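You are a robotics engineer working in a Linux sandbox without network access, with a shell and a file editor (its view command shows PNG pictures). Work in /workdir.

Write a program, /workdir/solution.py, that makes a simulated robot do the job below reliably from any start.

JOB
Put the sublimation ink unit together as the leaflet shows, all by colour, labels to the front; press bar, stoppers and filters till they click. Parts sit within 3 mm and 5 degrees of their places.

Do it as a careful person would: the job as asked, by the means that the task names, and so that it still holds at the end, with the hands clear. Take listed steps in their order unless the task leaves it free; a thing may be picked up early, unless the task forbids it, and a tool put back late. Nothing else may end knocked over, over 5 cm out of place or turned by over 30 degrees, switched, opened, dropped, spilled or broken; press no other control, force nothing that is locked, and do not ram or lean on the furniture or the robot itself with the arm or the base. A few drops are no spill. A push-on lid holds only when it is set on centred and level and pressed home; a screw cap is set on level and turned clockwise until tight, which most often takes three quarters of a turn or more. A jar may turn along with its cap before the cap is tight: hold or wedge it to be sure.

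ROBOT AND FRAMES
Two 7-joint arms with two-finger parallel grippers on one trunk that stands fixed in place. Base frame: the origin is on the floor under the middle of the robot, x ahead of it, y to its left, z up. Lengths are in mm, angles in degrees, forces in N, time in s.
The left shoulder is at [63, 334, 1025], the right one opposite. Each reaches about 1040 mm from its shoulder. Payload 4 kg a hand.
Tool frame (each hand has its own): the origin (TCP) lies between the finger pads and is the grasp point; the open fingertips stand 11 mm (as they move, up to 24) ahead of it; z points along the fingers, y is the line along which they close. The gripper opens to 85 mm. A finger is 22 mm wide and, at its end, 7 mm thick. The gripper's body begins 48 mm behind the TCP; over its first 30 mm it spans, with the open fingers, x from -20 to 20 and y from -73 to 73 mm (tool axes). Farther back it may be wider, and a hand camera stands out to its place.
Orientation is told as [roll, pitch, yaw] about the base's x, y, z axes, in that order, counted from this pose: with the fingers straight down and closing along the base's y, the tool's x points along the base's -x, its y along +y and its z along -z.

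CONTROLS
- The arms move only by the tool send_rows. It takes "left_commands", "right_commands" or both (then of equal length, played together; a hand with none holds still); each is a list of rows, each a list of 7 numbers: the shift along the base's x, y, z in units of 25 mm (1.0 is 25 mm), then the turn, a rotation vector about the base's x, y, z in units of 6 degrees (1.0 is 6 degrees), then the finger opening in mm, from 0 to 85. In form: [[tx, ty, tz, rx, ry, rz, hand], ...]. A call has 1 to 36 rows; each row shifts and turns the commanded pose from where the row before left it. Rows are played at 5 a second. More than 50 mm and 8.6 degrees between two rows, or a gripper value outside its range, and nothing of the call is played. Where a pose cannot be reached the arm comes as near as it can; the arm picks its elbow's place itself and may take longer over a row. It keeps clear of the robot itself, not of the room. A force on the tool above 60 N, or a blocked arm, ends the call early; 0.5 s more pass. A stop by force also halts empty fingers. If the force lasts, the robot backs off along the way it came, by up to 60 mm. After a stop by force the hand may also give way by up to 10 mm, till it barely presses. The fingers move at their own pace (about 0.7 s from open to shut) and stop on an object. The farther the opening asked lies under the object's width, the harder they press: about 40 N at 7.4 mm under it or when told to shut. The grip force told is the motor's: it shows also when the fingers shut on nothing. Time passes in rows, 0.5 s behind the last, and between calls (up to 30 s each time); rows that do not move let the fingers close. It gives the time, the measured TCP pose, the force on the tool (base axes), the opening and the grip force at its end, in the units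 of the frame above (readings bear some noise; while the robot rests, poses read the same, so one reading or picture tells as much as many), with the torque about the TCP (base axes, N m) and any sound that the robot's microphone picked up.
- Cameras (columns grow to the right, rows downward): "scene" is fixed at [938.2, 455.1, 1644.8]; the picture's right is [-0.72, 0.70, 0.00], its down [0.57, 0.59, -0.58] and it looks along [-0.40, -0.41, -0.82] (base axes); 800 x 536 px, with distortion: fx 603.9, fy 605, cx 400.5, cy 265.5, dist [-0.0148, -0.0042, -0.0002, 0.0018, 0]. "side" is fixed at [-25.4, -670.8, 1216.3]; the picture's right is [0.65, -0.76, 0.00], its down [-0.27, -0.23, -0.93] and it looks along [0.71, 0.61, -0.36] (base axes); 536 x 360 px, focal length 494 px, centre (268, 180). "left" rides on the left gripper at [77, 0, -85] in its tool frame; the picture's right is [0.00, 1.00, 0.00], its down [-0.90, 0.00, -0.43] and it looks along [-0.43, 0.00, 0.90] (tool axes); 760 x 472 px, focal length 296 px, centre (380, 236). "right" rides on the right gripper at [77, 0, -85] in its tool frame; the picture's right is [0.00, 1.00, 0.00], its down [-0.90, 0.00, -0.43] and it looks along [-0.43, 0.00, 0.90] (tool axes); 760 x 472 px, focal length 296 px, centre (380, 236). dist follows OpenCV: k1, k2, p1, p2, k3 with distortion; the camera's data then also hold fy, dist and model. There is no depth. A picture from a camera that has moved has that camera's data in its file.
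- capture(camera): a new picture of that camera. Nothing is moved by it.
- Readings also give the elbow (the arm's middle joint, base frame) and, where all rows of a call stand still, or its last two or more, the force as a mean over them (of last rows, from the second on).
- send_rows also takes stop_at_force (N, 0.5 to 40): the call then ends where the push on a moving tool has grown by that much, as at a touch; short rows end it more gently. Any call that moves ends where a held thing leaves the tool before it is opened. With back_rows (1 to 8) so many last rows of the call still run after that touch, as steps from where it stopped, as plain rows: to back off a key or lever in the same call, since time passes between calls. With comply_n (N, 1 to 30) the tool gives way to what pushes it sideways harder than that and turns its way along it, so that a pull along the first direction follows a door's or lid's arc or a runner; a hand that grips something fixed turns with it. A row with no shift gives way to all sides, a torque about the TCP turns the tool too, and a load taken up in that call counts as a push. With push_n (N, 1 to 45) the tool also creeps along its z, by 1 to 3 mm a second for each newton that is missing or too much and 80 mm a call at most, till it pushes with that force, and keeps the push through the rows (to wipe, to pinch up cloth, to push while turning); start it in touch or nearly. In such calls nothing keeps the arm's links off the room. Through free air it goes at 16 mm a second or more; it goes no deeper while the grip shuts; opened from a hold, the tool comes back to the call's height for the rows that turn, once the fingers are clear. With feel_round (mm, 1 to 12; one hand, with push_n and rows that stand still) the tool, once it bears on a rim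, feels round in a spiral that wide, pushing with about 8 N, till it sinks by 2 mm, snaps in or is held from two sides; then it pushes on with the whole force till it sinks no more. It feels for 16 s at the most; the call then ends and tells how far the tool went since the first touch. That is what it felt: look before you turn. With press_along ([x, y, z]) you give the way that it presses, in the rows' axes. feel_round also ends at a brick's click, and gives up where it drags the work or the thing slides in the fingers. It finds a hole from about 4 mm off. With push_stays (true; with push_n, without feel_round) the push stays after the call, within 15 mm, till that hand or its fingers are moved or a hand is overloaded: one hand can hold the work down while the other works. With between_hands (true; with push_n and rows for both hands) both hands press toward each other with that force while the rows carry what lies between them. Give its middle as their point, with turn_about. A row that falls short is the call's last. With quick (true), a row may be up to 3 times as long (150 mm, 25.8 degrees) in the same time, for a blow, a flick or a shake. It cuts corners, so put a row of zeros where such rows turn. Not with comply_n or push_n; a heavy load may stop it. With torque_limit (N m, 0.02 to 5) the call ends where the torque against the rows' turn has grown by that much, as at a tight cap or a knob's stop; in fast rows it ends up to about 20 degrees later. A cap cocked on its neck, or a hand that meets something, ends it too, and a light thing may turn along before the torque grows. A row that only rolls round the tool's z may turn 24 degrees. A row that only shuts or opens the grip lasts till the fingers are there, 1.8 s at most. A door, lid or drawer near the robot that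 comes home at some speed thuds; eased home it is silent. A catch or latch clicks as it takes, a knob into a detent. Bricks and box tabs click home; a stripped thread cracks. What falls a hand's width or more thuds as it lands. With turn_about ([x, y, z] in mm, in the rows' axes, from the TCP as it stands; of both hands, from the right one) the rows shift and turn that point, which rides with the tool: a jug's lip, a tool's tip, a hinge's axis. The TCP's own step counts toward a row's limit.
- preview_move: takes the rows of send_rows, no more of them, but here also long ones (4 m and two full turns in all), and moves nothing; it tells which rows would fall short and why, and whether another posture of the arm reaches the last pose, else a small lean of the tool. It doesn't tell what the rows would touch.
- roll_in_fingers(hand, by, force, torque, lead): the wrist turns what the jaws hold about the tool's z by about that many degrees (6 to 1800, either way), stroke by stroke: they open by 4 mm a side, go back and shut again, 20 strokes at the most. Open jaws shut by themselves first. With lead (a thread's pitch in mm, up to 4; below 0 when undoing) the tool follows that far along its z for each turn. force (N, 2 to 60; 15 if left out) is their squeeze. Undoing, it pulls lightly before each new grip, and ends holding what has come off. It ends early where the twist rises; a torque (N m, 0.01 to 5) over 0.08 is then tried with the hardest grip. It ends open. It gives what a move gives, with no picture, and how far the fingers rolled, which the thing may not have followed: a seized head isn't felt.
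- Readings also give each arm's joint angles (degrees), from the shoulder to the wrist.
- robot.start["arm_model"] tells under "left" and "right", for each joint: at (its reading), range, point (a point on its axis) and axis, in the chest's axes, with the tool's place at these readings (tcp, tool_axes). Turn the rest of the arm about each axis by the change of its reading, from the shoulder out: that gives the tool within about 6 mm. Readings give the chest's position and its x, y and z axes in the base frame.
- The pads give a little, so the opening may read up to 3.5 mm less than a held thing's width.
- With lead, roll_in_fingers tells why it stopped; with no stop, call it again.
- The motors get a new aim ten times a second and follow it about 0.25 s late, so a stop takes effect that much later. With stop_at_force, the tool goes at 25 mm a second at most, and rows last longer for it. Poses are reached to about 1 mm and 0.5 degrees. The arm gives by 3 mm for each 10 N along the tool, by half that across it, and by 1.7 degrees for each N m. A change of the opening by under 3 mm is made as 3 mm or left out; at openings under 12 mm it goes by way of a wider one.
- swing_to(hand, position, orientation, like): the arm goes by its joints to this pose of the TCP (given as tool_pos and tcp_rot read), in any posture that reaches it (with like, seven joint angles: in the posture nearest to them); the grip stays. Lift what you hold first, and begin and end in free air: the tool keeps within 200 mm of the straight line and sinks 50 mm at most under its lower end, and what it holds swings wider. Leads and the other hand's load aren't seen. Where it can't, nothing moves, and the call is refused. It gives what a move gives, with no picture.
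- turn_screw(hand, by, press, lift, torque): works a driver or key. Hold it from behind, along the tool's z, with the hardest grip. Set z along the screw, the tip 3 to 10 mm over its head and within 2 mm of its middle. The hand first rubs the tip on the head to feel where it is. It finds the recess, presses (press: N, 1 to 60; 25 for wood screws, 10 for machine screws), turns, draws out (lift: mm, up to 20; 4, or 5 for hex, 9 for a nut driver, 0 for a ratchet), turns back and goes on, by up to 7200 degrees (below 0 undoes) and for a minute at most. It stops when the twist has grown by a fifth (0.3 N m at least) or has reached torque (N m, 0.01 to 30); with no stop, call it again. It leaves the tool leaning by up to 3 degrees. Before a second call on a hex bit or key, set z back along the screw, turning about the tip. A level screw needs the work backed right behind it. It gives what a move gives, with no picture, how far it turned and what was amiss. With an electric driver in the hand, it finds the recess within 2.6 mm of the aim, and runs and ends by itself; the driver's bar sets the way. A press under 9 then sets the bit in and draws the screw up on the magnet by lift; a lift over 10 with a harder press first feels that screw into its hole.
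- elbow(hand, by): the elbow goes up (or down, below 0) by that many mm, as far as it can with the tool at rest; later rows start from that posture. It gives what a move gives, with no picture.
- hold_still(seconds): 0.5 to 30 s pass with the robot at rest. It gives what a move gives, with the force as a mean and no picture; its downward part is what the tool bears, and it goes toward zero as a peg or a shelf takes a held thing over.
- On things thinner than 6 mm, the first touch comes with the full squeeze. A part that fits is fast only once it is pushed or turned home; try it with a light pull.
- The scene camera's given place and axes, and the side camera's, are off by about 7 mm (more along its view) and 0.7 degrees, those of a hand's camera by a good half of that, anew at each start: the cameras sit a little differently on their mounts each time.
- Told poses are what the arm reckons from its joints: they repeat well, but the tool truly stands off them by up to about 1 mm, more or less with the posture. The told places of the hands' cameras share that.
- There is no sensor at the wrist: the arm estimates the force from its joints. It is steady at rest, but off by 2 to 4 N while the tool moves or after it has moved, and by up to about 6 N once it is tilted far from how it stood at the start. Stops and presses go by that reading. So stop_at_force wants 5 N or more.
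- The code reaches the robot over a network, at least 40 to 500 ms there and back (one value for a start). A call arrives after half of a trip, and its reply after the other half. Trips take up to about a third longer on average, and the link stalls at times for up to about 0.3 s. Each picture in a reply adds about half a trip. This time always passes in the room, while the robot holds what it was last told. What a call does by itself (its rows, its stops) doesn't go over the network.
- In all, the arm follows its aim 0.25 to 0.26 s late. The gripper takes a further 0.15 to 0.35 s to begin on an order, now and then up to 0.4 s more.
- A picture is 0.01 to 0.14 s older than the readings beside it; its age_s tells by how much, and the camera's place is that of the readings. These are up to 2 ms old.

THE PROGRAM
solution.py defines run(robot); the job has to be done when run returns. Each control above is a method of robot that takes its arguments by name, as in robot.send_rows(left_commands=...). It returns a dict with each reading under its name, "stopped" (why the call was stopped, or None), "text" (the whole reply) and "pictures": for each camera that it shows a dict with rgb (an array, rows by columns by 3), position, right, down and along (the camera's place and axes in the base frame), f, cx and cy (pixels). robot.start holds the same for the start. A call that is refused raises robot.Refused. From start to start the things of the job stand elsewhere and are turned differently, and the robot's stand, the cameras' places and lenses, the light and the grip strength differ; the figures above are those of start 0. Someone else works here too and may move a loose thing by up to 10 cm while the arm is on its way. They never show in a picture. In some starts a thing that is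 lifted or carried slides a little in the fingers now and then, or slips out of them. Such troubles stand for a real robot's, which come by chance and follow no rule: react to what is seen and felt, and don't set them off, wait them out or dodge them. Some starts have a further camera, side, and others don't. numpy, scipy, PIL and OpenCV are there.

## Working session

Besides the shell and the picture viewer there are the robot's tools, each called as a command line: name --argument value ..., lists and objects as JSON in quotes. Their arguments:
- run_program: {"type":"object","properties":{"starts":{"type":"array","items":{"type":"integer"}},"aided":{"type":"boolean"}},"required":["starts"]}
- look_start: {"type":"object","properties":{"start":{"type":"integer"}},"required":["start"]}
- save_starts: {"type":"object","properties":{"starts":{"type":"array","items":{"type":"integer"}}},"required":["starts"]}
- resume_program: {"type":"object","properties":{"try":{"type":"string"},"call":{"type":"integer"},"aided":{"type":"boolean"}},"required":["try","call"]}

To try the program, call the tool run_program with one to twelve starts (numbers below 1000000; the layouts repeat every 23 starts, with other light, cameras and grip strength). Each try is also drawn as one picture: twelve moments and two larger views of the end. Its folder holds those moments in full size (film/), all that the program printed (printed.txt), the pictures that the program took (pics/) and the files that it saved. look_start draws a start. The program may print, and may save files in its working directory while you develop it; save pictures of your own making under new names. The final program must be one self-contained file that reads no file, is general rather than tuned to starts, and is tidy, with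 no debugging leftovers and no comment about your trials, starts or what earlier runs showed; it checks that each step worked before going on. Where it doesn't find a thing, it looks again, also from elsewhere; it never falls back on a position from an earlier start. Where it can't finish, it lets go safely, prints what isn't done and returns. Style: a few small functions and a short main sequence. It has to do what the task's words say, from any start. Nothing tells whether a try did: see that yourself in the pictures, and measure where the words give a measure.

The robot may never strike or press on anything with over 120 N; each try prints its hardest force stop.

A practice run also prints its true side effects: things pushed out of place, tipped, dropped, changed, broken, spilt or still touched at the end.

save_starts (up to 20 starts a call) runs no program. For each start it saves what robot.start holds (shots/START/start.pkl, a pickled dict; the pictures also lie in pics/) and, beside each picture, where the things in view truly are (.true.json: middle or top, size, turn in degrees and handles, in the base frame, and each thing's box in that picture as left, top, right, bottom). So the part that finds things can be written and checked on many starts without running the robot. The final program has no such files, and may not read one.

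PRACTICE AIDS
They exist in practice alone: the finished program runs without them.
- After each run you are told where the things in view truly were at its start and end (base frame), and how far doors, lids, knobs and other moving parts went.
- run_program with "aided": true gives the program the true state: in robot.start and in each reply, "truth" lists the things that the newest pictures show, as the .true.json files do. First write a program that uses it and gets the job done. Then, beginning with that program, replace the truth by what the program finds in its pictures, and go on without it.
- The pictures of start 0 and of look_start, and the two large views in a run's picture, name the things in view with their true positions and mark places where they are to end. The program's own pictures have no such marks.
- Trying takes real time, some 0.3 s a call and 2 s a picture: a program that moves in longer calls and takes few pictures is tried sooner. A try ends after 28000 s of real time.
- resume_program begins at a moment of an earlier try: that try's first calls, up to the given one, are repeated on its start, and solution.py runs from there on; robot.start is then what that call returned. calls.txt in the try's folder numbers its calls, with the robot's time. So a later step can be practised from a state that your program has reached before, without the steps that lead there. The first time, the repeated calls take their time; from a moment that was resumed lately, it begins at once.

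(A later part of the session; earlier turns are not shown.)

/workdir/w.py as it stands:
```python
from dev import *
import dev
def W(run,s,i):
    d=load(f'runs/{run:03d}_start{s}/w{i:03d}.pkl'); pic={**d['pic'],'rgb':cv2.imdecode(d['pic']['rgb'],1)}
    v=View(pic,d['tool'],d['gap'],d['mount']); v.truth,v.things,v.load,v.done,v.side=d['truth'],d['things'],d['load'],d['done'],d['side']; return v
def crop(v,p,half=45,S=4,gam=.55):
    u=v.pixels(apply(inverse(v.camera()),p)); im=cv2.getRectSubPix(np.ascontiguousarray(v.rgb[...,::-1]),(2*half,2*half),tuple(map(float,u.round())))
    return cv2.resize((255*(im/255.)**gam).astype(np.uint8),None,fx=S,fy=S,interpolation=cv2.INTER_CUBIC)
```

View /workdir/v/a.png

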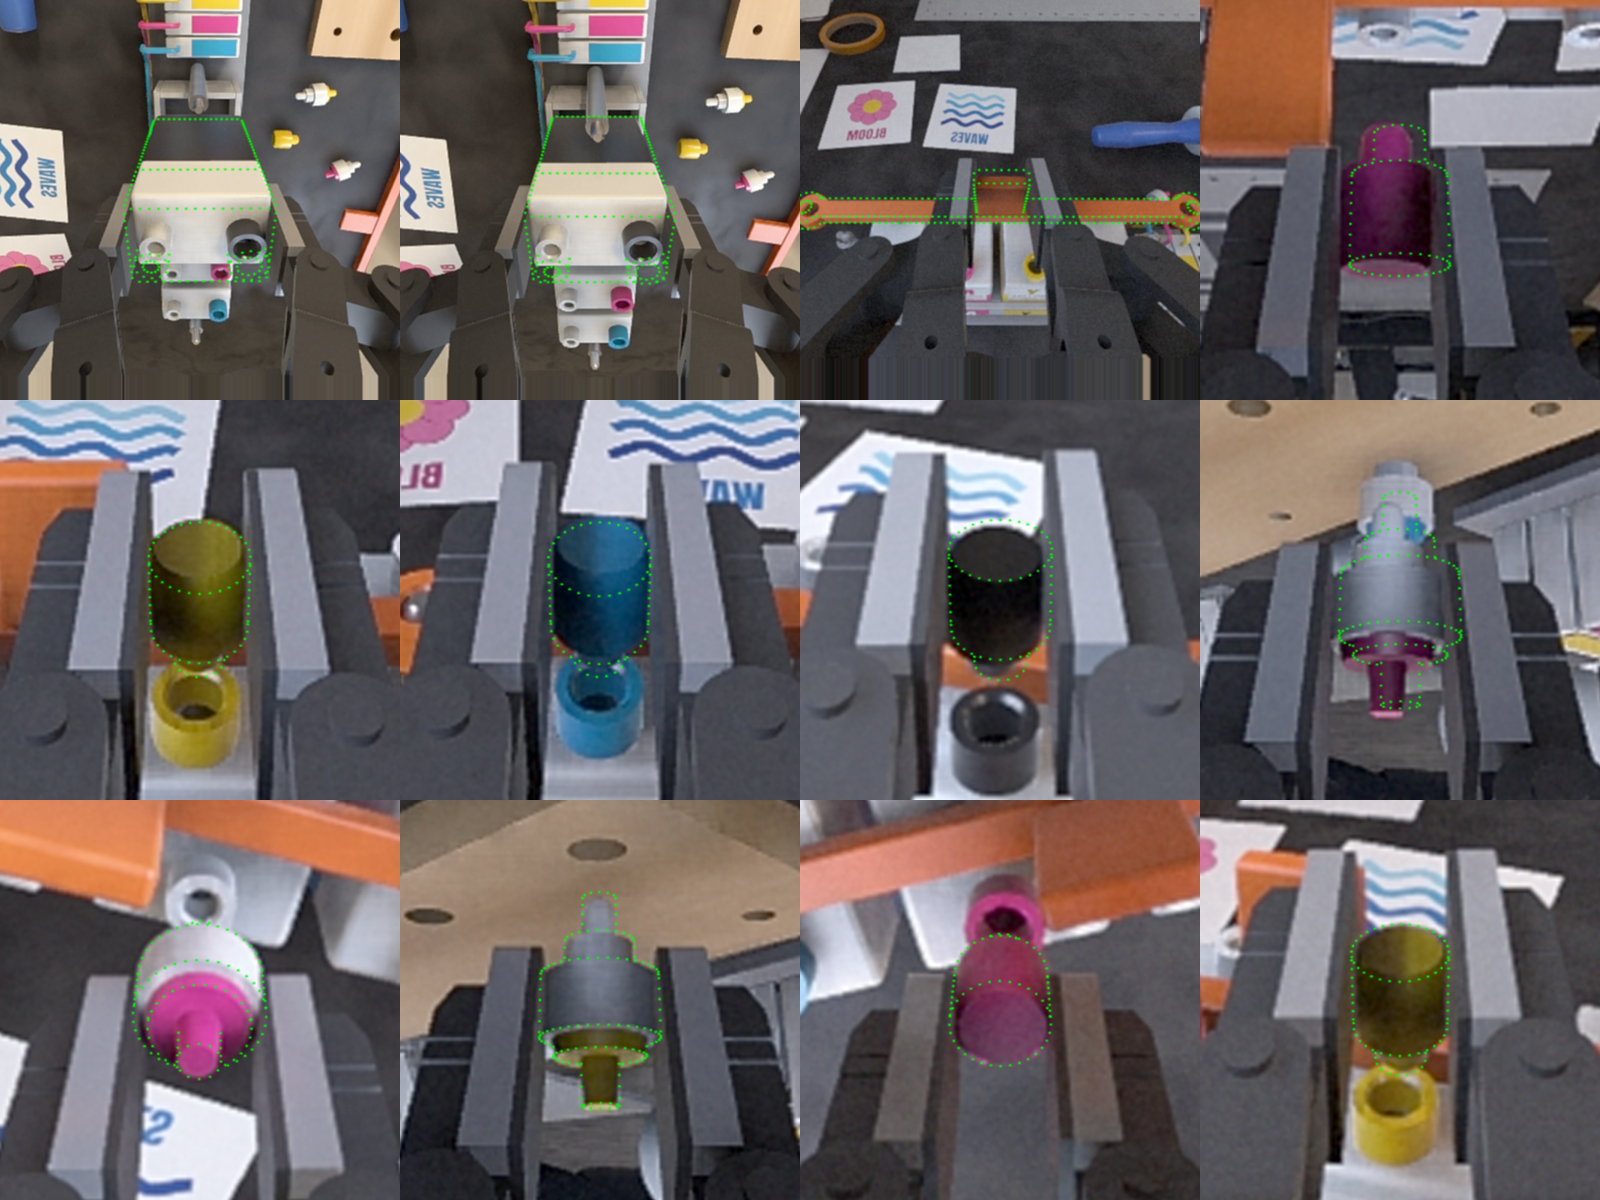

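```bash
cd /workdir; wc -l src/*.py harness.py dev.py w.py; cat src/a_geom.py src/b_fit.py
```

```text
  189 src/a_geom.py
  171 src/b_fit.py
  151 src/c_find.py
   86 src/d_bench.py
   81 src/d_grip.py
  126 src/e_hand.py
  212 src/f_move.py
  287 src/g_job.py
   44 harness.py
   48 dev.py
    8 w.py
 1403 total
"""Assemble the sublimation ink unit: tanks, retaining bar, fill stoppers, air filters.

Poses are 4 x 4 matrices (mm). Every thing is a set of boxes and upright cylinders in its own
frame; these shapes serve to find it, to measure its pose and to keep the hands clear of it.
"""
import collections
import copy
import functools
import itertools
import warnings

import cv2
import numpy as np
from scipy import ndimage
from scipy.spatial.transform import Rotation

warnings.filterwarnings("ignore", "Gimbal lock")
X, Y, Z = np.eye(3)


# ---------------------------------------------------------------- poses

def frame(point=(0, 0, 0), turn=(0, 0, 0)):
    """Pose from a point and a rotation vector in degrees."""
    pose = np.eye(4)
    pose[:3, :3] = cv2.Rodrigues(np.radians(np.asarray(turn, float)))[0]
    pose[:3, 3] = point
    return pose


def inverse(pose):
    return np.linalg.inv(pose)


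def apply(pose, points):
    return np.asarray(points) @ pose[:3, :3].T + pose[:3, 3]


def nudged(pose, shift=(0, 0, 0), turn=(0, 0, 0)):
    """The pose shifted, and turned about its own origin, along the outer axes."""
    result = frame(turn=turn) @ pose
    result[:3, 3] = pose[:3, 3] + shift
    return result


def raised(poses, height):
    return frame(Z * height) @ poses


def turn_between(start, end):
    return Rotation.from_matrix(end[:3, :3] @ start[:3, :3].T).as_rotvec(degrees=True)


def distance(one, other):
    return np.linalg.norm(one[:3, 3] - other[:3, 3])


# ---------------------------------------------------------------- shapes

def box(x0, x1, y0, y1, z0, z1):
    low, high = np.array([x0, y0, z0]), np.array([x1, y1, z1])
    return [0, *(low + high) / 2, *abs(high - low) / 2]


def rod(diameter, z0, z1, x=0, y=0):
    return [1, x, y, (z0 + z1) / 2, diameter / 2, diameter / 2, (z1 - z0) / 2]


TABLE = 760
COLOURS = ("cyan", "magenta", "yellow", "black")
POCKET_X = dict(zip(COLOURS, (-63, -21, 21, 63)))
FLOOR, RIM, TANK_TOP, PORT_TOP, PORT_Y, POST_X, POST_TOP, STEM = 7, 39, 80, 88, 16, 93, 87, 7

SHAPES = {name: np.array(parts, float) for name, parts in {
    "holder": [box(-85, 85, y * 25.7, y * 29.8, 4, RIM) for y in (-1, 1)]
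    + [box(x - 3.3, x + 3.3, -25.7, 25.7, 4, RIM) for x in (-42, 0, 42)]
    + [box(x * 80.7, x * 85, -25.7, 25.7, 4, RIM) for x in (-1, 1)]
    + [rod(10, 4, POST_TOP, x) for x in (-POST_X, POST_X)]
    + [rod(5, POST_TOP, 96, x) for x in (-POST_X, POST_X)]
    + [box(-102.5, 167, -36.5, 36.5, 0, 4), box(107.5, 160, -26, 19.5, 4, 40.5)],
    "tank": [box(-16.8, 16.8, -24.8, 24.8, 0, 55.5), box(-17, 17, -25, 25, 55.5, TANK_TOP),
             rod(13, TANK_TOP, PORT_TOP, 0, -PORT_Y), rod(11, TANK_TOP, PORT_TOP, 0, PORT_Y),
             rod(8, PORT_TOP + .15, PORT_TOP + .2, 0, -PORT_Y), rod(5.2, PORT_TOP + .15, PORT_TOP + .2, 0, PORT_Y)],
    "bar": [box(-87, 87, -4.5, 4.5, 0, 8), box(-11, 11, -3, 3, 8, 38)]
    + [rod(15.3, 0, 8, x) for x in (-POST_X, POST_X)] + [rod(6.2, 8.15, 8.2, x) for x in (-POST_X, POST_X)],
    "stopper": [rod(7.6, .5, STEM), rod(14, STEM, 19.8)],
    "filter": [rod(5, .3, STEM), rod(10.2, STEM, 12), rod(17, 12, 21), rod(13, 21, 23.5), rod(5.2, 23.5, 30)],
    "block": [box(-80, 80, -36, 36, 0, 12)]
    + [rod(bore, 12.15, 12.2, x, y) for x in POCKET_X.values() for y, bore in ((-21, 8.4), (21, 5.8))],
}.items()}
FITTINGS = np.array([box(58, 102, -24, 24, -118, -76), box(30, 85, -20, 20, -145, -115),
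                     box(35, 78, -46, 46, -186, -150), box(-54, -26, -22, 22, -134, -86)])
PLUGS = ("stopper", "filter")
HOLDER, BLOCK, BAR = ("holder", None), ("block", None), ("bar", None)
TANKS = [("tank", colour) for colour in COLOURS]
ORDER = [*TANKS, BAR, *itertools.product(PLUGS, ("magenta", "yellow", "cyan", "black"))]

# Faces to pinch: closing axis, width, from and to what height the face runs, and trial places for
# the pad (height of its lowest corner, how far its leading corner passes the thing's axis).
GRIP_FACES = {
    "tank": [(Y, 50, 40, 80, (54, 64), (11,)), (X, 34, 40, 80, (54, 64), (0, 11))],
    "bar": [(X, 22, 9, 38, (11, 19), (3.5, 7, 11)), (Y, 6, 9, 38, (11, 19), (11,))],
    "stopper": [(X, 14, STEM, 20, (0, 4, 9, 12.5), (5.8, 9, 13, 17))],
    "filter": [(X, 17, 12, 21, (2, 7, 9.5, 12.5), (7.2, 11, 15, 19))],
}


def height_of(shape):
    return (shape[:, 3] + shape[:, 6]).max()


def middle(shape, pose):
    return apply(pose, Z * height_of(shape) / 2)


def fingertip(gap):
    """How far the fingertips stand ahead of the TCP at this opening."""
    return np.sqrt(57.5 ** 2 - (gap / 2 - 5.6) ** 2) - 33


def gripper(gap):
    """Fingers, linkage, body, camera and wrist in the tool frame."""
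    tip, half = fingertip(gap), gap / 2
    parts = [box(-20, 20, -30, 30, -78, -48), rod(80, -150, -78), rod(88, -350, -142)]
    for side in (-1, 1):
        parts += [box(-11, 11, side * half, side * (half + 7), tip - 37.5, tip),
                  box(-8, 8, side * (half + 7), side * (half + 13), tip - 40, tip - 14)]
        for share in np.linspace(0, 1, 5):
            y, z = (half + 7.5) * (1 - share) + 13 * share, (tip - 44) * (1 - share) - 77 * share
            parts.append(box(-19.5, 19.5, side * (y - 6.5), side * (y + 6.5), z - 6, z + 6))
            y, z = (half + 25) * (1 - share) + (50 + gap / 7) * share, (tip - 50) * (1 - share) - (62 + gap / 4) * share
            parts.append(box(-14, 14, side * (y - 14), side * (y + 7), z - 7, z + 7))
    return np.array(parts, float)


def outside(shape, points):
    """Distance of each point (rows) from each solid (columns); below zero inside."""
    x, y, z = abs(points.T[:, :, None] - shape.T[1:4, None])
    round_ = shape[:, 0] == 1
    x[:, round_], y[:, round_] = np.hypot(x[:, round_], y[:, round_]), -1e3
    excess = np.array([x, y, z]) - shape.T[4:, None]
    return np.sqrt((np.maximum(excess, 0) ** 2).sum(0)) + np.minimum(excess.max(0), 0)


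def hidden(shape, points, eye, grow=0.0):
    """Which points the shape hides from the eye."""
    start, ray = (eye - shape[:, 1:4])[None], (points - eye)[:, None] + 1e-9
    half = np.maximum(shape[:, 4:] + grow, 1e-6)
    near, far = (-half * np.sign(ray) - start) / ray, (half * np.sign(ray) - start) / ray
    a, b = (ray[..., :2] ** 2).sum(2), (ray[..., :2] * start[..., :2]).sum(2)
    root = b * b - a * ((start[..., :2] ** 2).sum(2) - half[:, 0] ** 2)
    round_, width = shape[:, 0] == 1, np.sqrt(np.maximum(root, 0))
    near, far = near.max(2), far.min(2)
    near = np.where(round_, np.maximum(near, (-b - width) / a), near)
    far = np.where(round_, np.minimum(far, (-b + width) / a), far)
    return ((near < far) & (near < 1) & (far > 0)).any(1)


def outline(shape, eye, step):
    """Points on the edges and contours that the eye sees, with their directions."""
    points, tangents, owners = [], [], []
    for index, (round_, *rest) in enumerate(shape):
        centre, half, lines = np.array(rest[:3]), np.array(rest[3:]), []
        if round_:
            angles = np.linspace(0, 2 * np.pi, max(12, int(7 * half[0] / step)), endpoint=False)
            ring = np.c_[np.cos(angles), np.sin(angles), 0 * angles]
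            for end in ((-1, 1) if half[2] > .1 else (1,)):
                points.append(centre + ring * half[0] + Z * end * half[2])
                tangents.append(np.cross(Z, ring))
            away = eye - centre
            spread = np.arccos(min(1, half[0] / max(np.hypot(*away[:2]), 1e-6)))
            for angle in np.arctan2(away[1], away[0]) + np.array([-spread, spread]):
                lines.append((half[0] * np.array([np.cos(angle), np.sin(angle), 0]), 2))
        else:
            for axis, one, other in itertools.product(range(3), (-1, 1), (-1, 1)):
                lines.append((np.roll([0, one, other], axis) * half, axis))
        for offset, axis in lines:
            count = int(2 * half[axis] / step)
            along = np.tile(np.eye(3)[axis], (count, 1))
            points.append(centre + offset + along * (np.arange(count)[:, None] - (count - 1) / 2) * step)
            tangents.append(along)
        owners += [index] * (sum(map(len, points)) - len(owners))
    points, tangents = np.vstack(points), np.vstack(tangents)
    gaps = outside(shape, points)
    gaps[np.arange(len(points)), owners] = 1
    keep = (gaps.min(1) > .1) & ~hidden(shape, points, eye, -.05)
    return points[keep], tangents[keep]


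# ---------------------------------------------------------------- measuring in pictures

GLARE = .3  # pixels by which bright areas may seem to spread into dark ones
HUES = {"cyan": (-158, 22, .16), "magenta": (-34, 24, .16), "yellow": (52, 15, .18), "orange": (12, 22, .13),
        "wood": (35, 30, .07)}  # hue, its spread, and the tint that is too pale to count


class View:
    """One picture of a hand camera."""

    def __init__(self, picture, tool, gap, mount):
        self.rgb = picture["rgb"]
        self.smooth = cv2.GaussianBlur(self.rgb.astype(np.float32), (0, 0), .6)
        self.paints = {}
        self.focal = picture["f"]
        self.centre = np.array([picture["cx"], picture["cy"]]) - .5
        self.told = np.eye(4)
        self.told[:3] = np.array([picture[key] for key in ("right", "down", "along", "position")]).T
        self.tool, self.gap, self.mount = tool, gap, mount

    def camera(self, mount=None):
        mount = self.mount if mount is None else mount
        return self.told @ frame(mount[:3], mount[3:])

    def pixels(self, points):
        """Pixels of points given in the camera's frame."""
        return points[..., :2] / np.maximum(points[..., 2:], 1) * self.focal + self.centre

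    def edges(self):
        edges = grain(self.smooth, .5)
        return np.dstack([edges.real, edges.imag])

    def paint(self, name):
        """How well each pixel passes for a paint, from 0 to 255."""
        if name not in self.paints:
            red, green, blue = cv2.split(self.smooth)
            bright = np.maximum(np.maximum(red, green), blue)
            tint = (red - (green + blue) / 2 + .866j * (green - blue)) / (bright + 20)
            grey, light = np.clip(1.7 - abs(tint) * 5, 0, 1), np.clip(bright / 70 - .7, 0, 1)
            if name in HUES:
                hue, spread, pale = HUES[name]
                off = (np.angle(tint, deg=True) - hue + 180) % 360 - 180
                likeness = np.clip(abs(tint) / pale - 1, 0, 1) * np.exp(-(off / spread) ** 2)
            elif name in ("black", "white"):
                likeness = grey * (light if name == "white" else 1 - light)
            else:
                busy = cv2.GaussianBlur(np.hypot(*cv2.split(cv2.GaussianBlur(self.edges, (0, 0), 1.2))), (0, 0), 1.5)
                busy = np.clip(busy * 3.3 - .45, 0, 1)
                likeness = grey * (busy * np.clip((260 - bright) / 110, 0, 1) if name == "glossy" else (1 - busy) * (1 - light / 2))
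            self.paints[name] = np.uint8(likeness * 255)
        return self.paints[name]

    def flattened(self, image, grid, height):
        """An image of this view laid on a level grid at a height."""
        (x, y), cell = grid[0, 0], grid[1, 0, 0] - grid[0, 0, 0]
        plane = inverse(self.camera())[:3] @ [[0, cell, x], [cell, 0, y], [0, 0, height], [0, 0, 1]]
        plane[:2] = plane[:2] * self.focal + np.outer(self.centre, plane[2])
        return cv2.warpPerspective(image, plane, grid.shape[1::-1], flags=cv2.WARP_INVERSE_MAP | cv2.INTER_LINEAR)

    def shows(self, pixels, border):
        return ((pixels > border) & (pixels < np.array(self.rgb.shape[1::-1]) - 1 - border)).all(-1)


def sample(image, pixels):
    return cv2.remap(image, pixels.astype(np.float32), None, cv2.INTER_LINEAR, borderMode=cv2.BORDER_REPLICATE)


def edges_near(view, pixels, normals, reach):
    """For each outline point: the way along its normal to the nearest clear edge, that edge's
    contrast, and whether it rises or falls in brightness."""
    steps = np.arange(-reach - 1, reach + 1.1, .5)
    line = pixels[:, None] + steps[:, None] * normals[:, None]
    along = normals[:, None, ::-1] * [1, -1]
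    profile = sum(sample(view.smooth, line + along * side) for side in (-1, 0, 1)) / 3
    change = profile[:, 2:] - profile[:, :-2]
    slope = np.linalg.norm(change, axis=2) / np.sqrt(3)
    before, here, after = slope[:, :-2], slope[:, 1:-1], slope[:, 2:]
    peak = (here >= before) & (here > after)
    contrast = peak * here * 8 / np.sqrt(profile[:, 2:-2].mean(2) + 8)
    best = np.arange(len(pixels)), (np.sqrt(contrast) * np.exp(-(steps[2:-2] / reach) ** 2)).argmax(1)
    bend = np.minimum(before[best] - 2 * here[best] + after[best], -1e-6)
    offset = steps[2:-2][best[1]] + .25 * (before[best] - after[best]) / bend * peak[best]
    return offset, contrast[best], np.tanh(change[:, 1:-1][best].mean(1) / 15)


def fit(sights, sigma, reaches=(6, 4, 3, 2, 2), step=2.5):
    """Unknowns (prior spread sigma, zero if fixed) that lay outlines on the pictures' edges.

    A sight is (view, shape, place, blockers): place(unknowns) is the shape's pose in the camera's
    frame, and blockers are the (shape, pose in the camera's frame) that may hide it.
    """
    sigma = np.array(sigma, float)
    free = np.diag(sigma)[sigma > 0]
    state = np.zeros(len(free))
    for reach in reaches:
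        rows = []
        for view, shape, place, blockers in sights:
            pose = place(state @ free)
            points, tangents = outline(shape, inverse(pose)[:3, 3], step)
            seen = apply(pose, points)
            pixels = view.pixels(seen)
            along = view.pixels(apply(pose, points + tangents * .1)) - pixels
            length = np.linalg.norm(along, axis=1)
            keep = view.shows(pixels, 4) & (length * seen[:, 2] > .025 * view.focal)
            for other, at in blockers:
                back = inverse(at)
                keep[keep] = ~hidden(other, apply(back, seen[keep] * .99), back[:3, 3], .5)
            if keep.any():
                points, pixels = points[keep], pixels[keep]
                normals = (along[keep] / length[keep, None])[:, ::-1] * [1, -1]
                moved = [view.pixels(apply(place(state @ free + .01 * way), points)) - pixels for way in free]
                rows.append(np.c_[(*edges_near(view, pixels, normals, reach), 100 * (moved * normals).sum(2).T)])
        if not rows:
            break
        rows = np.vstack(rows)
        offset, strength, slopes = rows[:, 0], rows[:, 1], np.c_[rows[:, 3:], rows[:, 2] * GLARE]
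        trust, change = strength ** 2 / (strength ** 2 + 36), np.zeros(len(free) + 1)
        for _ in range(5):
            weighted = slopes.T * trust / (1 + ((offset - slopes @ change) / (.25 * reach)) ** 2)
            change = np.linalg.solve(weighted @ slopes + np.eye(len(change)), weighted @ offset - [*state, 0])
        state += change[:-1]
    return state @ free


def measure(shape, pose, views, sigma, others=(), about=None, **options):
    """The pose refined in these views, by shifts and turns along the axes of the frame about.
    Others are the (shape, pose) that may stand in the way."""
    about = frame(middle(shape, pose)) if about is None else about
    inner = inverse(about) @ pose

    def sight(view):
        back = inverse(view.camera())
        blockers = [(other, back @ at) for other, at in [(gripper(view.gap), view.tool), *others]]
        return view, shape, lambda change: back @ about @ frame(change[:3], change[3:]) @ inner, blockers

    change = fit([sight(view) for view in views], sigma, **options)
    return about @ frame(change[:3], change[3:]) @ inner


def finger_marks(gap):
    """The rubber of the finger pads and the light strip beside it, in the tool frame."""
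    tip, half = fingertip(gap), gap / 2
    return np.array([part for side in (-1, 1) for part in (
        box(-11, 11, side * half, side * (half + 1.3), tip - 37.5, tip),
        box(10.95, 11, side * (half + 1.45), side * (half + 6.6), tip - 37.5, tip - 2.9))])


def grain(image, faint):
    """Clear edges as unit complex numbers at twice the angle of their normals; nil where it is plain."""
    shades = np.log(image + 12)
    across, down = cv2.Sobel(shades, -1, 1, 0), cv2.Sobel(shades, -1, 0, 1)
    xx, xy, yy = (cv2.transform(product, np.ones((1, 3))) for product in (across * across, across * down, down * down))
    return (xx - yy + 2j * xy) / (xx + yy + faint ** 2)


def camera_mount(views):
    """How the camera sits on its hand, from the fingers in its pictures."""
    shifts, score = np.mgrid[-8:8.1, -8:8.1, -14:14.1].reshape(3, -1).T, 0
    for view in views:
        pose = inverse(view.told) @ view.tool
        points, tangents = outline(finger_marks(view.gap), inverse(pose)[:3, 3], 2.5)
        along = (view.pixels(apply(pose, points + tangents)) - view.pixels(apply(pose, points))) @ [1, 1j]
        edges = sample(cv2.GaussianBlur(view.edges, (0, 0), .8), view.pixels(apply(pose, points) - shifts[:, None]))
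        score -= (edges @ [1, 1j] @ (along.conj() / along)).real
    guess = np.r_[shifts[score.argmax()], 0, 0, 0]
    sights = [(view, finger_marks(view.gap),
               lambda change, view=view: inverse(view.camera(guess + change)) @ view.tool, []) for view in views]
    return guess + fit(sights, [2, 2, 2, .1, .1, .1], (2, 2, 2), step=1)
```

```bash
cd /workdir; cat src/c_find.py src/d_bench.py src/d_grip.py
```

```text
# ---------------------------------------------------------------- finding things

CELL = 2
GRID = np.mgrid[400:900:CELL, -500:640:CELL].transpose(1, 2, 0)


def spots(xs, ys, zs):
    return np.array(list(itertools.product(xs, ys, zs)), float)


def corners(shape, grow=0):
    return shape[:, None, 1:4] + (shape[:, None, 4:] + grow) * spots(*[(-1, 1)] * 3)


def ring(radius, y, z):
    return np.array([[radius, y, z], [-radius, y, z], [0, y + radius, z], [0, y - radius, z]])


# Places on each kind of thing that show its paint from any side; None stands for its ink colour.
SPOTS = {
    "holder": {"magenta": spots([127], [-12], [40]), "cyan": spots([114], [-12], [40]),
               "yellow": spots([140], [-12], [40]), "white": spots([-83, 0, 83], [-28, 28], [RIM])},
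    "block": {"wood": spots([0, -74, -42, 42, 74], [0, -30, 30], [12])},
    "tank": {"white": np.r_[spots([-11, 11], [0, 20], [80]), ring(4, PORT_Y, PORT_TOP)], None: ring(5, -PORT_Y, PORT_TOP)},
    "bar": {"orange": np.r_[spots([-4, 4], [0], [18, 30]), spots([-85, -45, 45, 85], [0], [4])]},
    "stopper": {None: np.r_[spots([0], [0], [13, 4]), ring(5, 0, 17)]},
    "filter": {"white": np.r_[ring(7, 0, 15), spots([0], [0], [4, 9])], None: spots([0], [0], [25, 28])},
}

# How each kind may rest: the turn from upright, the height of its origin, and the paint all round it.
RESTS = {
    "holder": [(Z * 0, 0, None)], "block": [(Z * 0, 0, "bare")], "bar": [(Z * 0, 0, None), (X * 99, 8.8, None)],
    "tank": [(Z * 0, 0, None)],
    "stopper": [(Y * 90, 7, "bare"), (Z * 0, 12 - STEM, "wood")],
    "filter": [(Y * 90, 8.5, "bare"), (Y * 62, 2.1, "bare"), (Z * 0, 12 - STEM, "wood")],
}


def unhidden(view, solids):
    """The weight of each pixel: nil on the fingers and on these solids, else the greater the nearer the table."""
    rows, columns = np.indices(view.rgb.shape[:2], np.float32) - np.float32(view.centre[::-1, None, None])
    mask = (300 / (view.told[2, 3] - TABLE)) ** 4 / (1 + (rows ** 2 + columns ** 2) / view.focal ** 2) ** 2
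    mask = np.pad(np.float32(mask[5:-5, 5:-5]), 5)
    for shape, pose in [(gripper(view.gap), view.tool), *solids]:
        for seen in apply(inverse(view.camera()) @ pose, corners(shape, 1)):
            if seen[:, 2].min() > 5 and shape is not SHAPES["block"]:
                cv2.fillConvexPoly(mask, cv2.convexHull(view.pixels(seen).round().astype(np.int32)), 0)
    return mask


def colouring(name, pose):
    """The paints to be expected of a thing at this pose, each with its places."""
    ground = next((paint for _, height, paint in RESTS[name[0]] if abs(pose[2, 3] - TABLE - height) < .1), None)
    ink = "glossy" if name == ("stopper", "black") and ground == "bare" else name[1]
    paints = [(paint or ink, apply(pose, places)) for paint, places in SPOTS[name[0]].items()]
    if ground:
        reach = np.abs(SHAPES[name[0]][:, 4:6]).max(0) + 9
        around = apply(pose, spots([-reach[0], reach[0]], [-reach[1], reach[1]], [0, 25]))
        paints.append((ground, np.c_[around[:, :2], np.full(8, pose[2, 3] + (STEM if ground == "wood" else 0))]))
    return paints


def rating(name, pose, views, masks):
    """How well colours and edges in these views suit the named thing at this pose, from 0 to 1."""
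    paints = colouring(name, pose)
    marks, weights = np.array([0] + [.01] * len(paints)), np.full(len(paints) + 1, .02)
    for view, mask in zip(views, masks):
        back = inverse(view.camera())
        points, tangents = outline(SHAPES[name[0]], inverse(back @ pose)[:3, 3], 2)
        pixels, ahead = (view.pixels(apply(back @ pose, points + tangents * way))[None] for way in (0, .1))
        along = (ahead - pixels) @ [1, 1j]
        seen = [(-(sample(view.edges, pixels) @ [1, 1j] * along.conj() / (along + 1e-9)).real, pixels)]
        for paint, places in paints:
            pixels = view.pixels(apply(back, places))[None]
            seen.append((sample(view.paint(paint), pixels) / 255, pixels))
        marks += [(mark * sample(mask, pixels)).mean() for mark, pixels in seen]
        weights += [sample(mask, pixels).mean() for _, pixels in seen]
    marks /= weights
    if DEBUG: print(np.round(marks,2).tolist(),end='')  #D
    return marks[0] * np.prod(marks[1:]) ** (1 / len(paints))


def agreed(views, masks, grid, height, paint=None):
    """A paint, or else the edges, on a level grid, as far as the views agree on it there."""
    total, weights = 0, .05
    for view, mask in zip(views, masks):
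        weight = view.flattened(mask, grid, height)
        flat = view.flattened(view.paint(paint) if paint else view.smooth, grid, height)
        flat = flat / np.float32(255) if paint else grain(flat, .4 * np.ptp(grid[:2, 0, 0]))
        total, weights = total + flat * weight, weights + weight
    return total / weights


def guesses(name, views, masks, grid, level):
    """Poses on the table at which the views agree on the thing's colours and outline, best first."""
    layer = functools.cache(lambda height, paint: agreed(views, masks, grid, height, paint).ravel())

    def layers(points, paint):
        return [(layer(round(z / 2 / cell) * 2 * cell, paint), round(x / cell) * grid.shape[1] + round(y / cell))
                for x, y, z in points]

    shape, cell, found = SHAPES[name[0]], grid[1, 0, 0] - grid[0, 0, 0], []
    size = np.linalg.norm(shape[:, 1:4] + shape[:, 4:], axis=1).max()
    for turn, height, _ in RESTS[name[0]]:
        rest = frame(Z * (TABLE + level + height), turn)
        points, tangents = outline(shape, rest[2, :3] * 1000, 1.5 + size / 20)
        for yaw in np.arange(0, 360 if turn.any() or name[0] not in PLUGS else 1, min(15, 350 / size)):
            pose = frame(turn=Z * yaw) @ rest
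            paints = [layers(places, paint) for paint, places in colouring(name, pose)]
            cells, scores = np.flatnonzero(paints[0][0][0] > .15) - paints[0][0][1], 1
            for places in paints:
                scores = scores * np.mean([flat.take(cells + shift, mode="clip") for flat, shift in places], 0) ** (1 / len(paints))
                cells, scores = cells[scores > .35], scores[scores > .35]
            along = np.complex64(tangents @ pose[:2, :3].T @ [1j, 1])
            edges = sum(flat.take(cells + shift, mode="clip") * way.conj() ** 2 for way, (flat, shift) in zip(along, layers(apply(pose, points), None)))
            scores *= -edges.real / sum(abs(along) ** 2)
            found += [(scores[i], nudged(pose, [*grid.reshape(-1, 2)[cells[i] % (grid.size // 2)], 0])) for i in np.argsort(-scores)[:4]]
    return sorted(found, key=lambda guess: -guess[0])


def find(name, views, others, grid=GRID, level=0):
    """Likely poses of a thing in these views, each with its rating, best first."""
    masks = [unhidden(view, others) for view in views]
    tried, found, ranked = [], [], guesses(name, views, masks, grid, level)
    for score, guess in ranked:
        if len(tried) > 5 or score < .6 * ranked[0][0]:
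            break
        if all(distance(guess, pose) > 8 or np.linalg.norm(turn_between(guess, pose)) > 25 for pose in tried):
            tried.append(guess)
            near = sorted(views, key=lambda view: distance(view.told, guess))[:4]
            pose = measure(SHAPES[name[0]], guess, near, (3, 3, 0, 0, 0, 10), others, reaches=(4, 3, 2, 2))
            found.append((rating(name, pose, views, masks), pose))
            if DEBUG: print('   ',name,show(guess),'%.2f rating %.2f'%(score,found[-1][0]))  #D
    return sorted(found, key=lambda result: -result[0])


def adjust(views, things):
    """Refine the camera's mount in one hand's views, together with the places of these (shape, pose)."""
    mount = views[0].mount.copy()

    def moving(view, pose, index):
        return lambda change: inverse(view.camera(mount + change[:6])) @ nudged(pose, [*change[index:index + 2], 0], Z * change[index + 2])

    sights = [(view, shape, moving(view, pose, 6 + 3 * index), [(gripper(view.gap), inverse(view.camera()) @ view.tool)])
              for view in views for index, (shape, pose) in enumerate(things)]
    sights += [(view, finger_marks(view.gap), lambda change, view=view: inverse(view.camera(mount + change[:6])) @ view.tool, [])
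               for view in views]
    change = fit(sights, [1, 1, 1, .4, .4, .4] + [2, 2, 1] * len(things), (4, 3, 2, 2), step=4)
    views[0].mount += change[:6]


# ---------------------------------------------------------------- what stands on the table

LOW, TALL, WIDE = 60, 275, 144  # heights allowed for unknown things, and the width from which one counts as tall


class Bench:
    def __init__(self, hands):
        self.hands, self.things, self.leads, self.done = hands, {}, {}, []
        self.wall, self.front, self.clutter = 480, 450, []

    def solids(self, *without):
        return [(SHAPES[name[0]], pose) for name, pose in self.things.items() if name not in without]

    def place(self, name, pose):
        """Note where a thing is; parts that are mounted go along with the holder."""
        if name == HOLDER:
            for part in self.done:
                self.things[part] = pose @ inverse(self.things[HOLDER]) @ self.things[part]
        self.things[name] = pose

    def seat(self, name):
        """Where a part belongs."""
        kind, colour = name
        if kind == "bar":
            return self.things[HOLDER] @ frame(Z * POST_TOP)
        if kind == "tank":
            return self.things[HOLDER] @ frame([POCKET_X[colour], 0, FLOOR])
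        return self.things["tank", colour] @ frame([0, PORT_Y if kind == "filter" else -PORT_Y, PORT_TOP - STEM])

    def ahead(self, name):
        """The bench as it will be when this part's turn has come."""
        later = copy.copy(self)
        later.things = dict(self.things)
        for part in ORDER[:ORDER.index(name)]:
            if part not in self.done:
                later.things[part] = later.seat(part)
        return later

    def from_things(self, *without):
        """For each cell of the grid, its distance from the known things."""
        free = np.ones(GRID.shape[:2], np.uint8)
        for shape, pose in self.solids(*without):
            cells = (apply(pose, corners(shape).reshape(-1, 3))[:, :2] - GRID[0, 0]) / CELL
            cv2.fillConvexPoly(free, cv2.convexHull(cells[:, ::-1].astype(np.int32)), 0)
        return ndimage.distance_transform_edt(free) * CELL

    def chart(self, views):
        """Find the ends of the dark table top, and whatever else covers it in all views."""
        masks, xs, ys = [unhidden(view, []) for view in views], GRID[:, 0, 0], GRID[0, :, 1]
        edges = ndimage.uniform_filter(agreed(views, masks, GRID, TABLE).real, 3)
        self.wall = ys[(edges[xs > 560].mean(0) * (ys > 200)).argmax()]
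        self.front = xs[(edges[:, ys < self.wall].mean(1) * (xs > 420)).argmin()]
        brights = [cv2.morphologyEx(view.smooth.max(2), cv2.MORPH_CLOSE, np.ones((13, 13))) for view in views]
        darkest = np.min([np.where(view.flattened(mask, GRID, TABLE) > 0, view.flattened(bright, GRID, TABLE), 255)
                          for view, mask, bright in zip(views, masks, brights)], 0)
        top = (GRID[..., 0] > self.front + 8) & (GRID[..., 1] < self.wall - 8)
        covered = top & (darkest > 1.5 * np.median(darkest[top]) + 12) & (self.from_things() > 20)
        depth = ndimage.distance_transform_edt(ndimage.binary_fill_holes(covered)) * CELL
        self.clutter = []
        for height, half in ((LOW, 14), (TALL, WIDE / 2)):
            if depth.max() > half:
                region = (ndimage.distance_transform_edt(depth <= half) * CELL < half * 1.5) & (depth > 0)
                spread = ndimage.distance_transform_edt(~region) - ndimage.distance_transform_edt(region)
                self.clutter.append((TABLE + height, spread * CELL))

    def from_clutter(self, points):
        cells = np.clip(np.round((points[..., :2] - GRID[0, 0]) / CELL).astype(int), 0, np.array(GRID.shape[:2]) - 1)
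        gaps = np.full(points.shape[:-1], 99.)
        for top, spread in self.clutter:
            gaps = np.minimum(gaps, np.maximum(spread[cells[..., 0], cells[..., 1]], points[..., 2] - top))
        return gaps

    def from_wall(self, points):
        """The table's left end is taken for a wall, with a window sill that juts out of it."""
        inward = self.wall - points[..., 1]
        sill = np.hypot(np.maximum(inward - 58, 0), np.maximum(abs(points[..., 2] - 995) - 30, 0))
        return np.minimum(inward, sill)

    def room(self, tools, spheres, name=None):
        """For each tool pose, how far the balls stay from the wall and the known things but the
        named one, and how far from the clutter."""
        centres = placed(tools, spheres)
        wall, clutter = ((gaps(centres) - spheres[:, 3]).min(1) for gaps in (self.from_wall, self.from_clutter))
        return np.minimum(clearance(tools, spheres, self.solids(name)), wall), clutter


# ---------------------------------------------------------------- clearance and grips

def balls(shape):
    """Balls (x, y, z, radius) that fill a shape, with the corners of its slabs as points."""
    found = []
    for round_, *rest in shape:
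        centre, half = np.array(rest[:3]), np.array(rest[3:])
        radius = max(half.min(), 2)
        spans = np.maximum(half - radius, 0) * ([0, 0, 1] if round_ else 1)
        lines = [np.linspace(-span, span, int(span / radius * 1.3 + .6) + 1) * (span > radius / 3.25) for span in spans]
        found += [[*centre + offset, half[0] if round_ and half[0] < 10 else radius] for offset in itertools.product(*lines)]
        if not round_ and half.max() > 15 and half[0] != 19.5:
            found += [[*centre + half * signs, 0] for signs in itertools.product((-1, 1), repeat=3)]
    return np.array(found)


@functools.cache
def hand_balls(opening):
    return balls(np.vstack([gripper(opening), FITTINGS]))


def load_balls(kind, hold, width):
    """Balls that fill the hand and what it holds."""
    spheres = balls(SHAPES[kind])
    return np.vstack([hand_balls(width), np.c_[apply(hold, spheres[:, :3]), spheres[:, 3]]])


def placed(poses, spheres):
    return (poses[:, :3, :3] @ spheres[:, :3].T + poses[:, :3, 3:]).transpose(0, 2, 1)


def clearance(poses, spheres, obstacles, most=20.0):
    """For each pose, how far the balls stay from the obstacles, a list of (shape, pose)."""
    centres, radii = placed(poses, spheres).reshape(-1, 3), np.tile(spheres[:, 3], len(poses))
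    bottoms, gaps = centres[:, 2] - radii, np.full(len(poses), most)
    for shape, pose in obstacles:
        points = apply(pose, corners(shape).reshape(-1, 3))
        near = np.flatnonzero(bottoms < points[:, 2].max() + most)
        for axis, low, high in zip((0, 1), points.min(0), points.max(0)):
            near = near[abs(centres[near, axis] - (low + high) / 2) - radii[near] < (high - low) / 2 + most]
        near = near[gaps[near // len(spheres)] > -5]
        for part in np.array_split(near, len(near) // 20000 + 1):
            np.minimum.at(gaps, part // len(spheres), outside(shape, apply(inverse(pose), centres[part])).min(1) - radii[part])
    return gaps


def lowest(poses, spheres):
    return (poses[:, 2, :3] @ spheres[:, :3].T + poses[:, 2, 3:] - spheres[:, 3]).min(1)


def pinch(tip, ahead, closing, width):
    """Tool pose with the fingertips at tip, pointing ahead and closing along that axis."""
    tool = np.eye(4)
    tool[:3] = np.c_[np.cross(closing, ahead), closing, ahead, tip - ahead * fingertip(width)]
    return tool


@functools.cache
def grips(kind):
    """Ways to hold a thing, as (tool pose in its frame, its width there, cost)."""
    found = []
    for (closing, width, low, high, bottoms, depths), lean, way in itertools.product(
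            GRIP_FACES[kind], (0, 20, 35, 50, 65, 80, 90), (1,) if kind in PLUGS else (1, -1)):
        across = np.cross(closing, Z) * way
        sine, cosine = np.sin(np.radians(lean)), np.cos(np.radians(lean))
        for bottom, depth in itertools.product(bottoms, depths):
            tip, ahead = Z * (bottom + 11 * sine) + across * (depth - 11 * cosine), across * sine - Z * cosine
            axis = apply(inverse(pinch(tip, ahead, closing, width)), np.outer(np.arange(low + .25, high, .5), Z))
            held = np.clip(np.minimum(11 - abs(axis[:, 0]), fingertip(width) - axis[:, 2]) / 3, 0, 1).sum() / 2
            lying = kind in PLUGS and depth == depths[0] and lean > 20
            if held > 4 and (lean or way > 0) and not (kind == "tank" and lean > 50) and (lying or bottom > 5):
                cost = 12 / min(held, 18) + lean / 60 * (kind == "tank")
                found.append((tip, ahead, closing, width, cost))
                if lying and bottom < 5:
                    found.append((tip * [1, 1, -1] + Z * (low + high), ahead * [1, 1, -1], closing, width, cost))
    if kind in PLUGS:  # by its two ends, where a lying plug cannot be had by its sides
        length, radius = round(SHAPES[kind][-1, [3, 6]].sum()), GRIP_FACES[kind][0][1] / 2
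        found += [([radius * depth, aside, length / 2], X, Z, length, 5) for depth, aside in ((.75, 0), (.5, -6.5), (.5, 6.5))]
    return [(pinch(tip, ahead, closing * side, width), width, cost) for tip, ahead, closing, width, cost in found for side in (-1, 1)]
```

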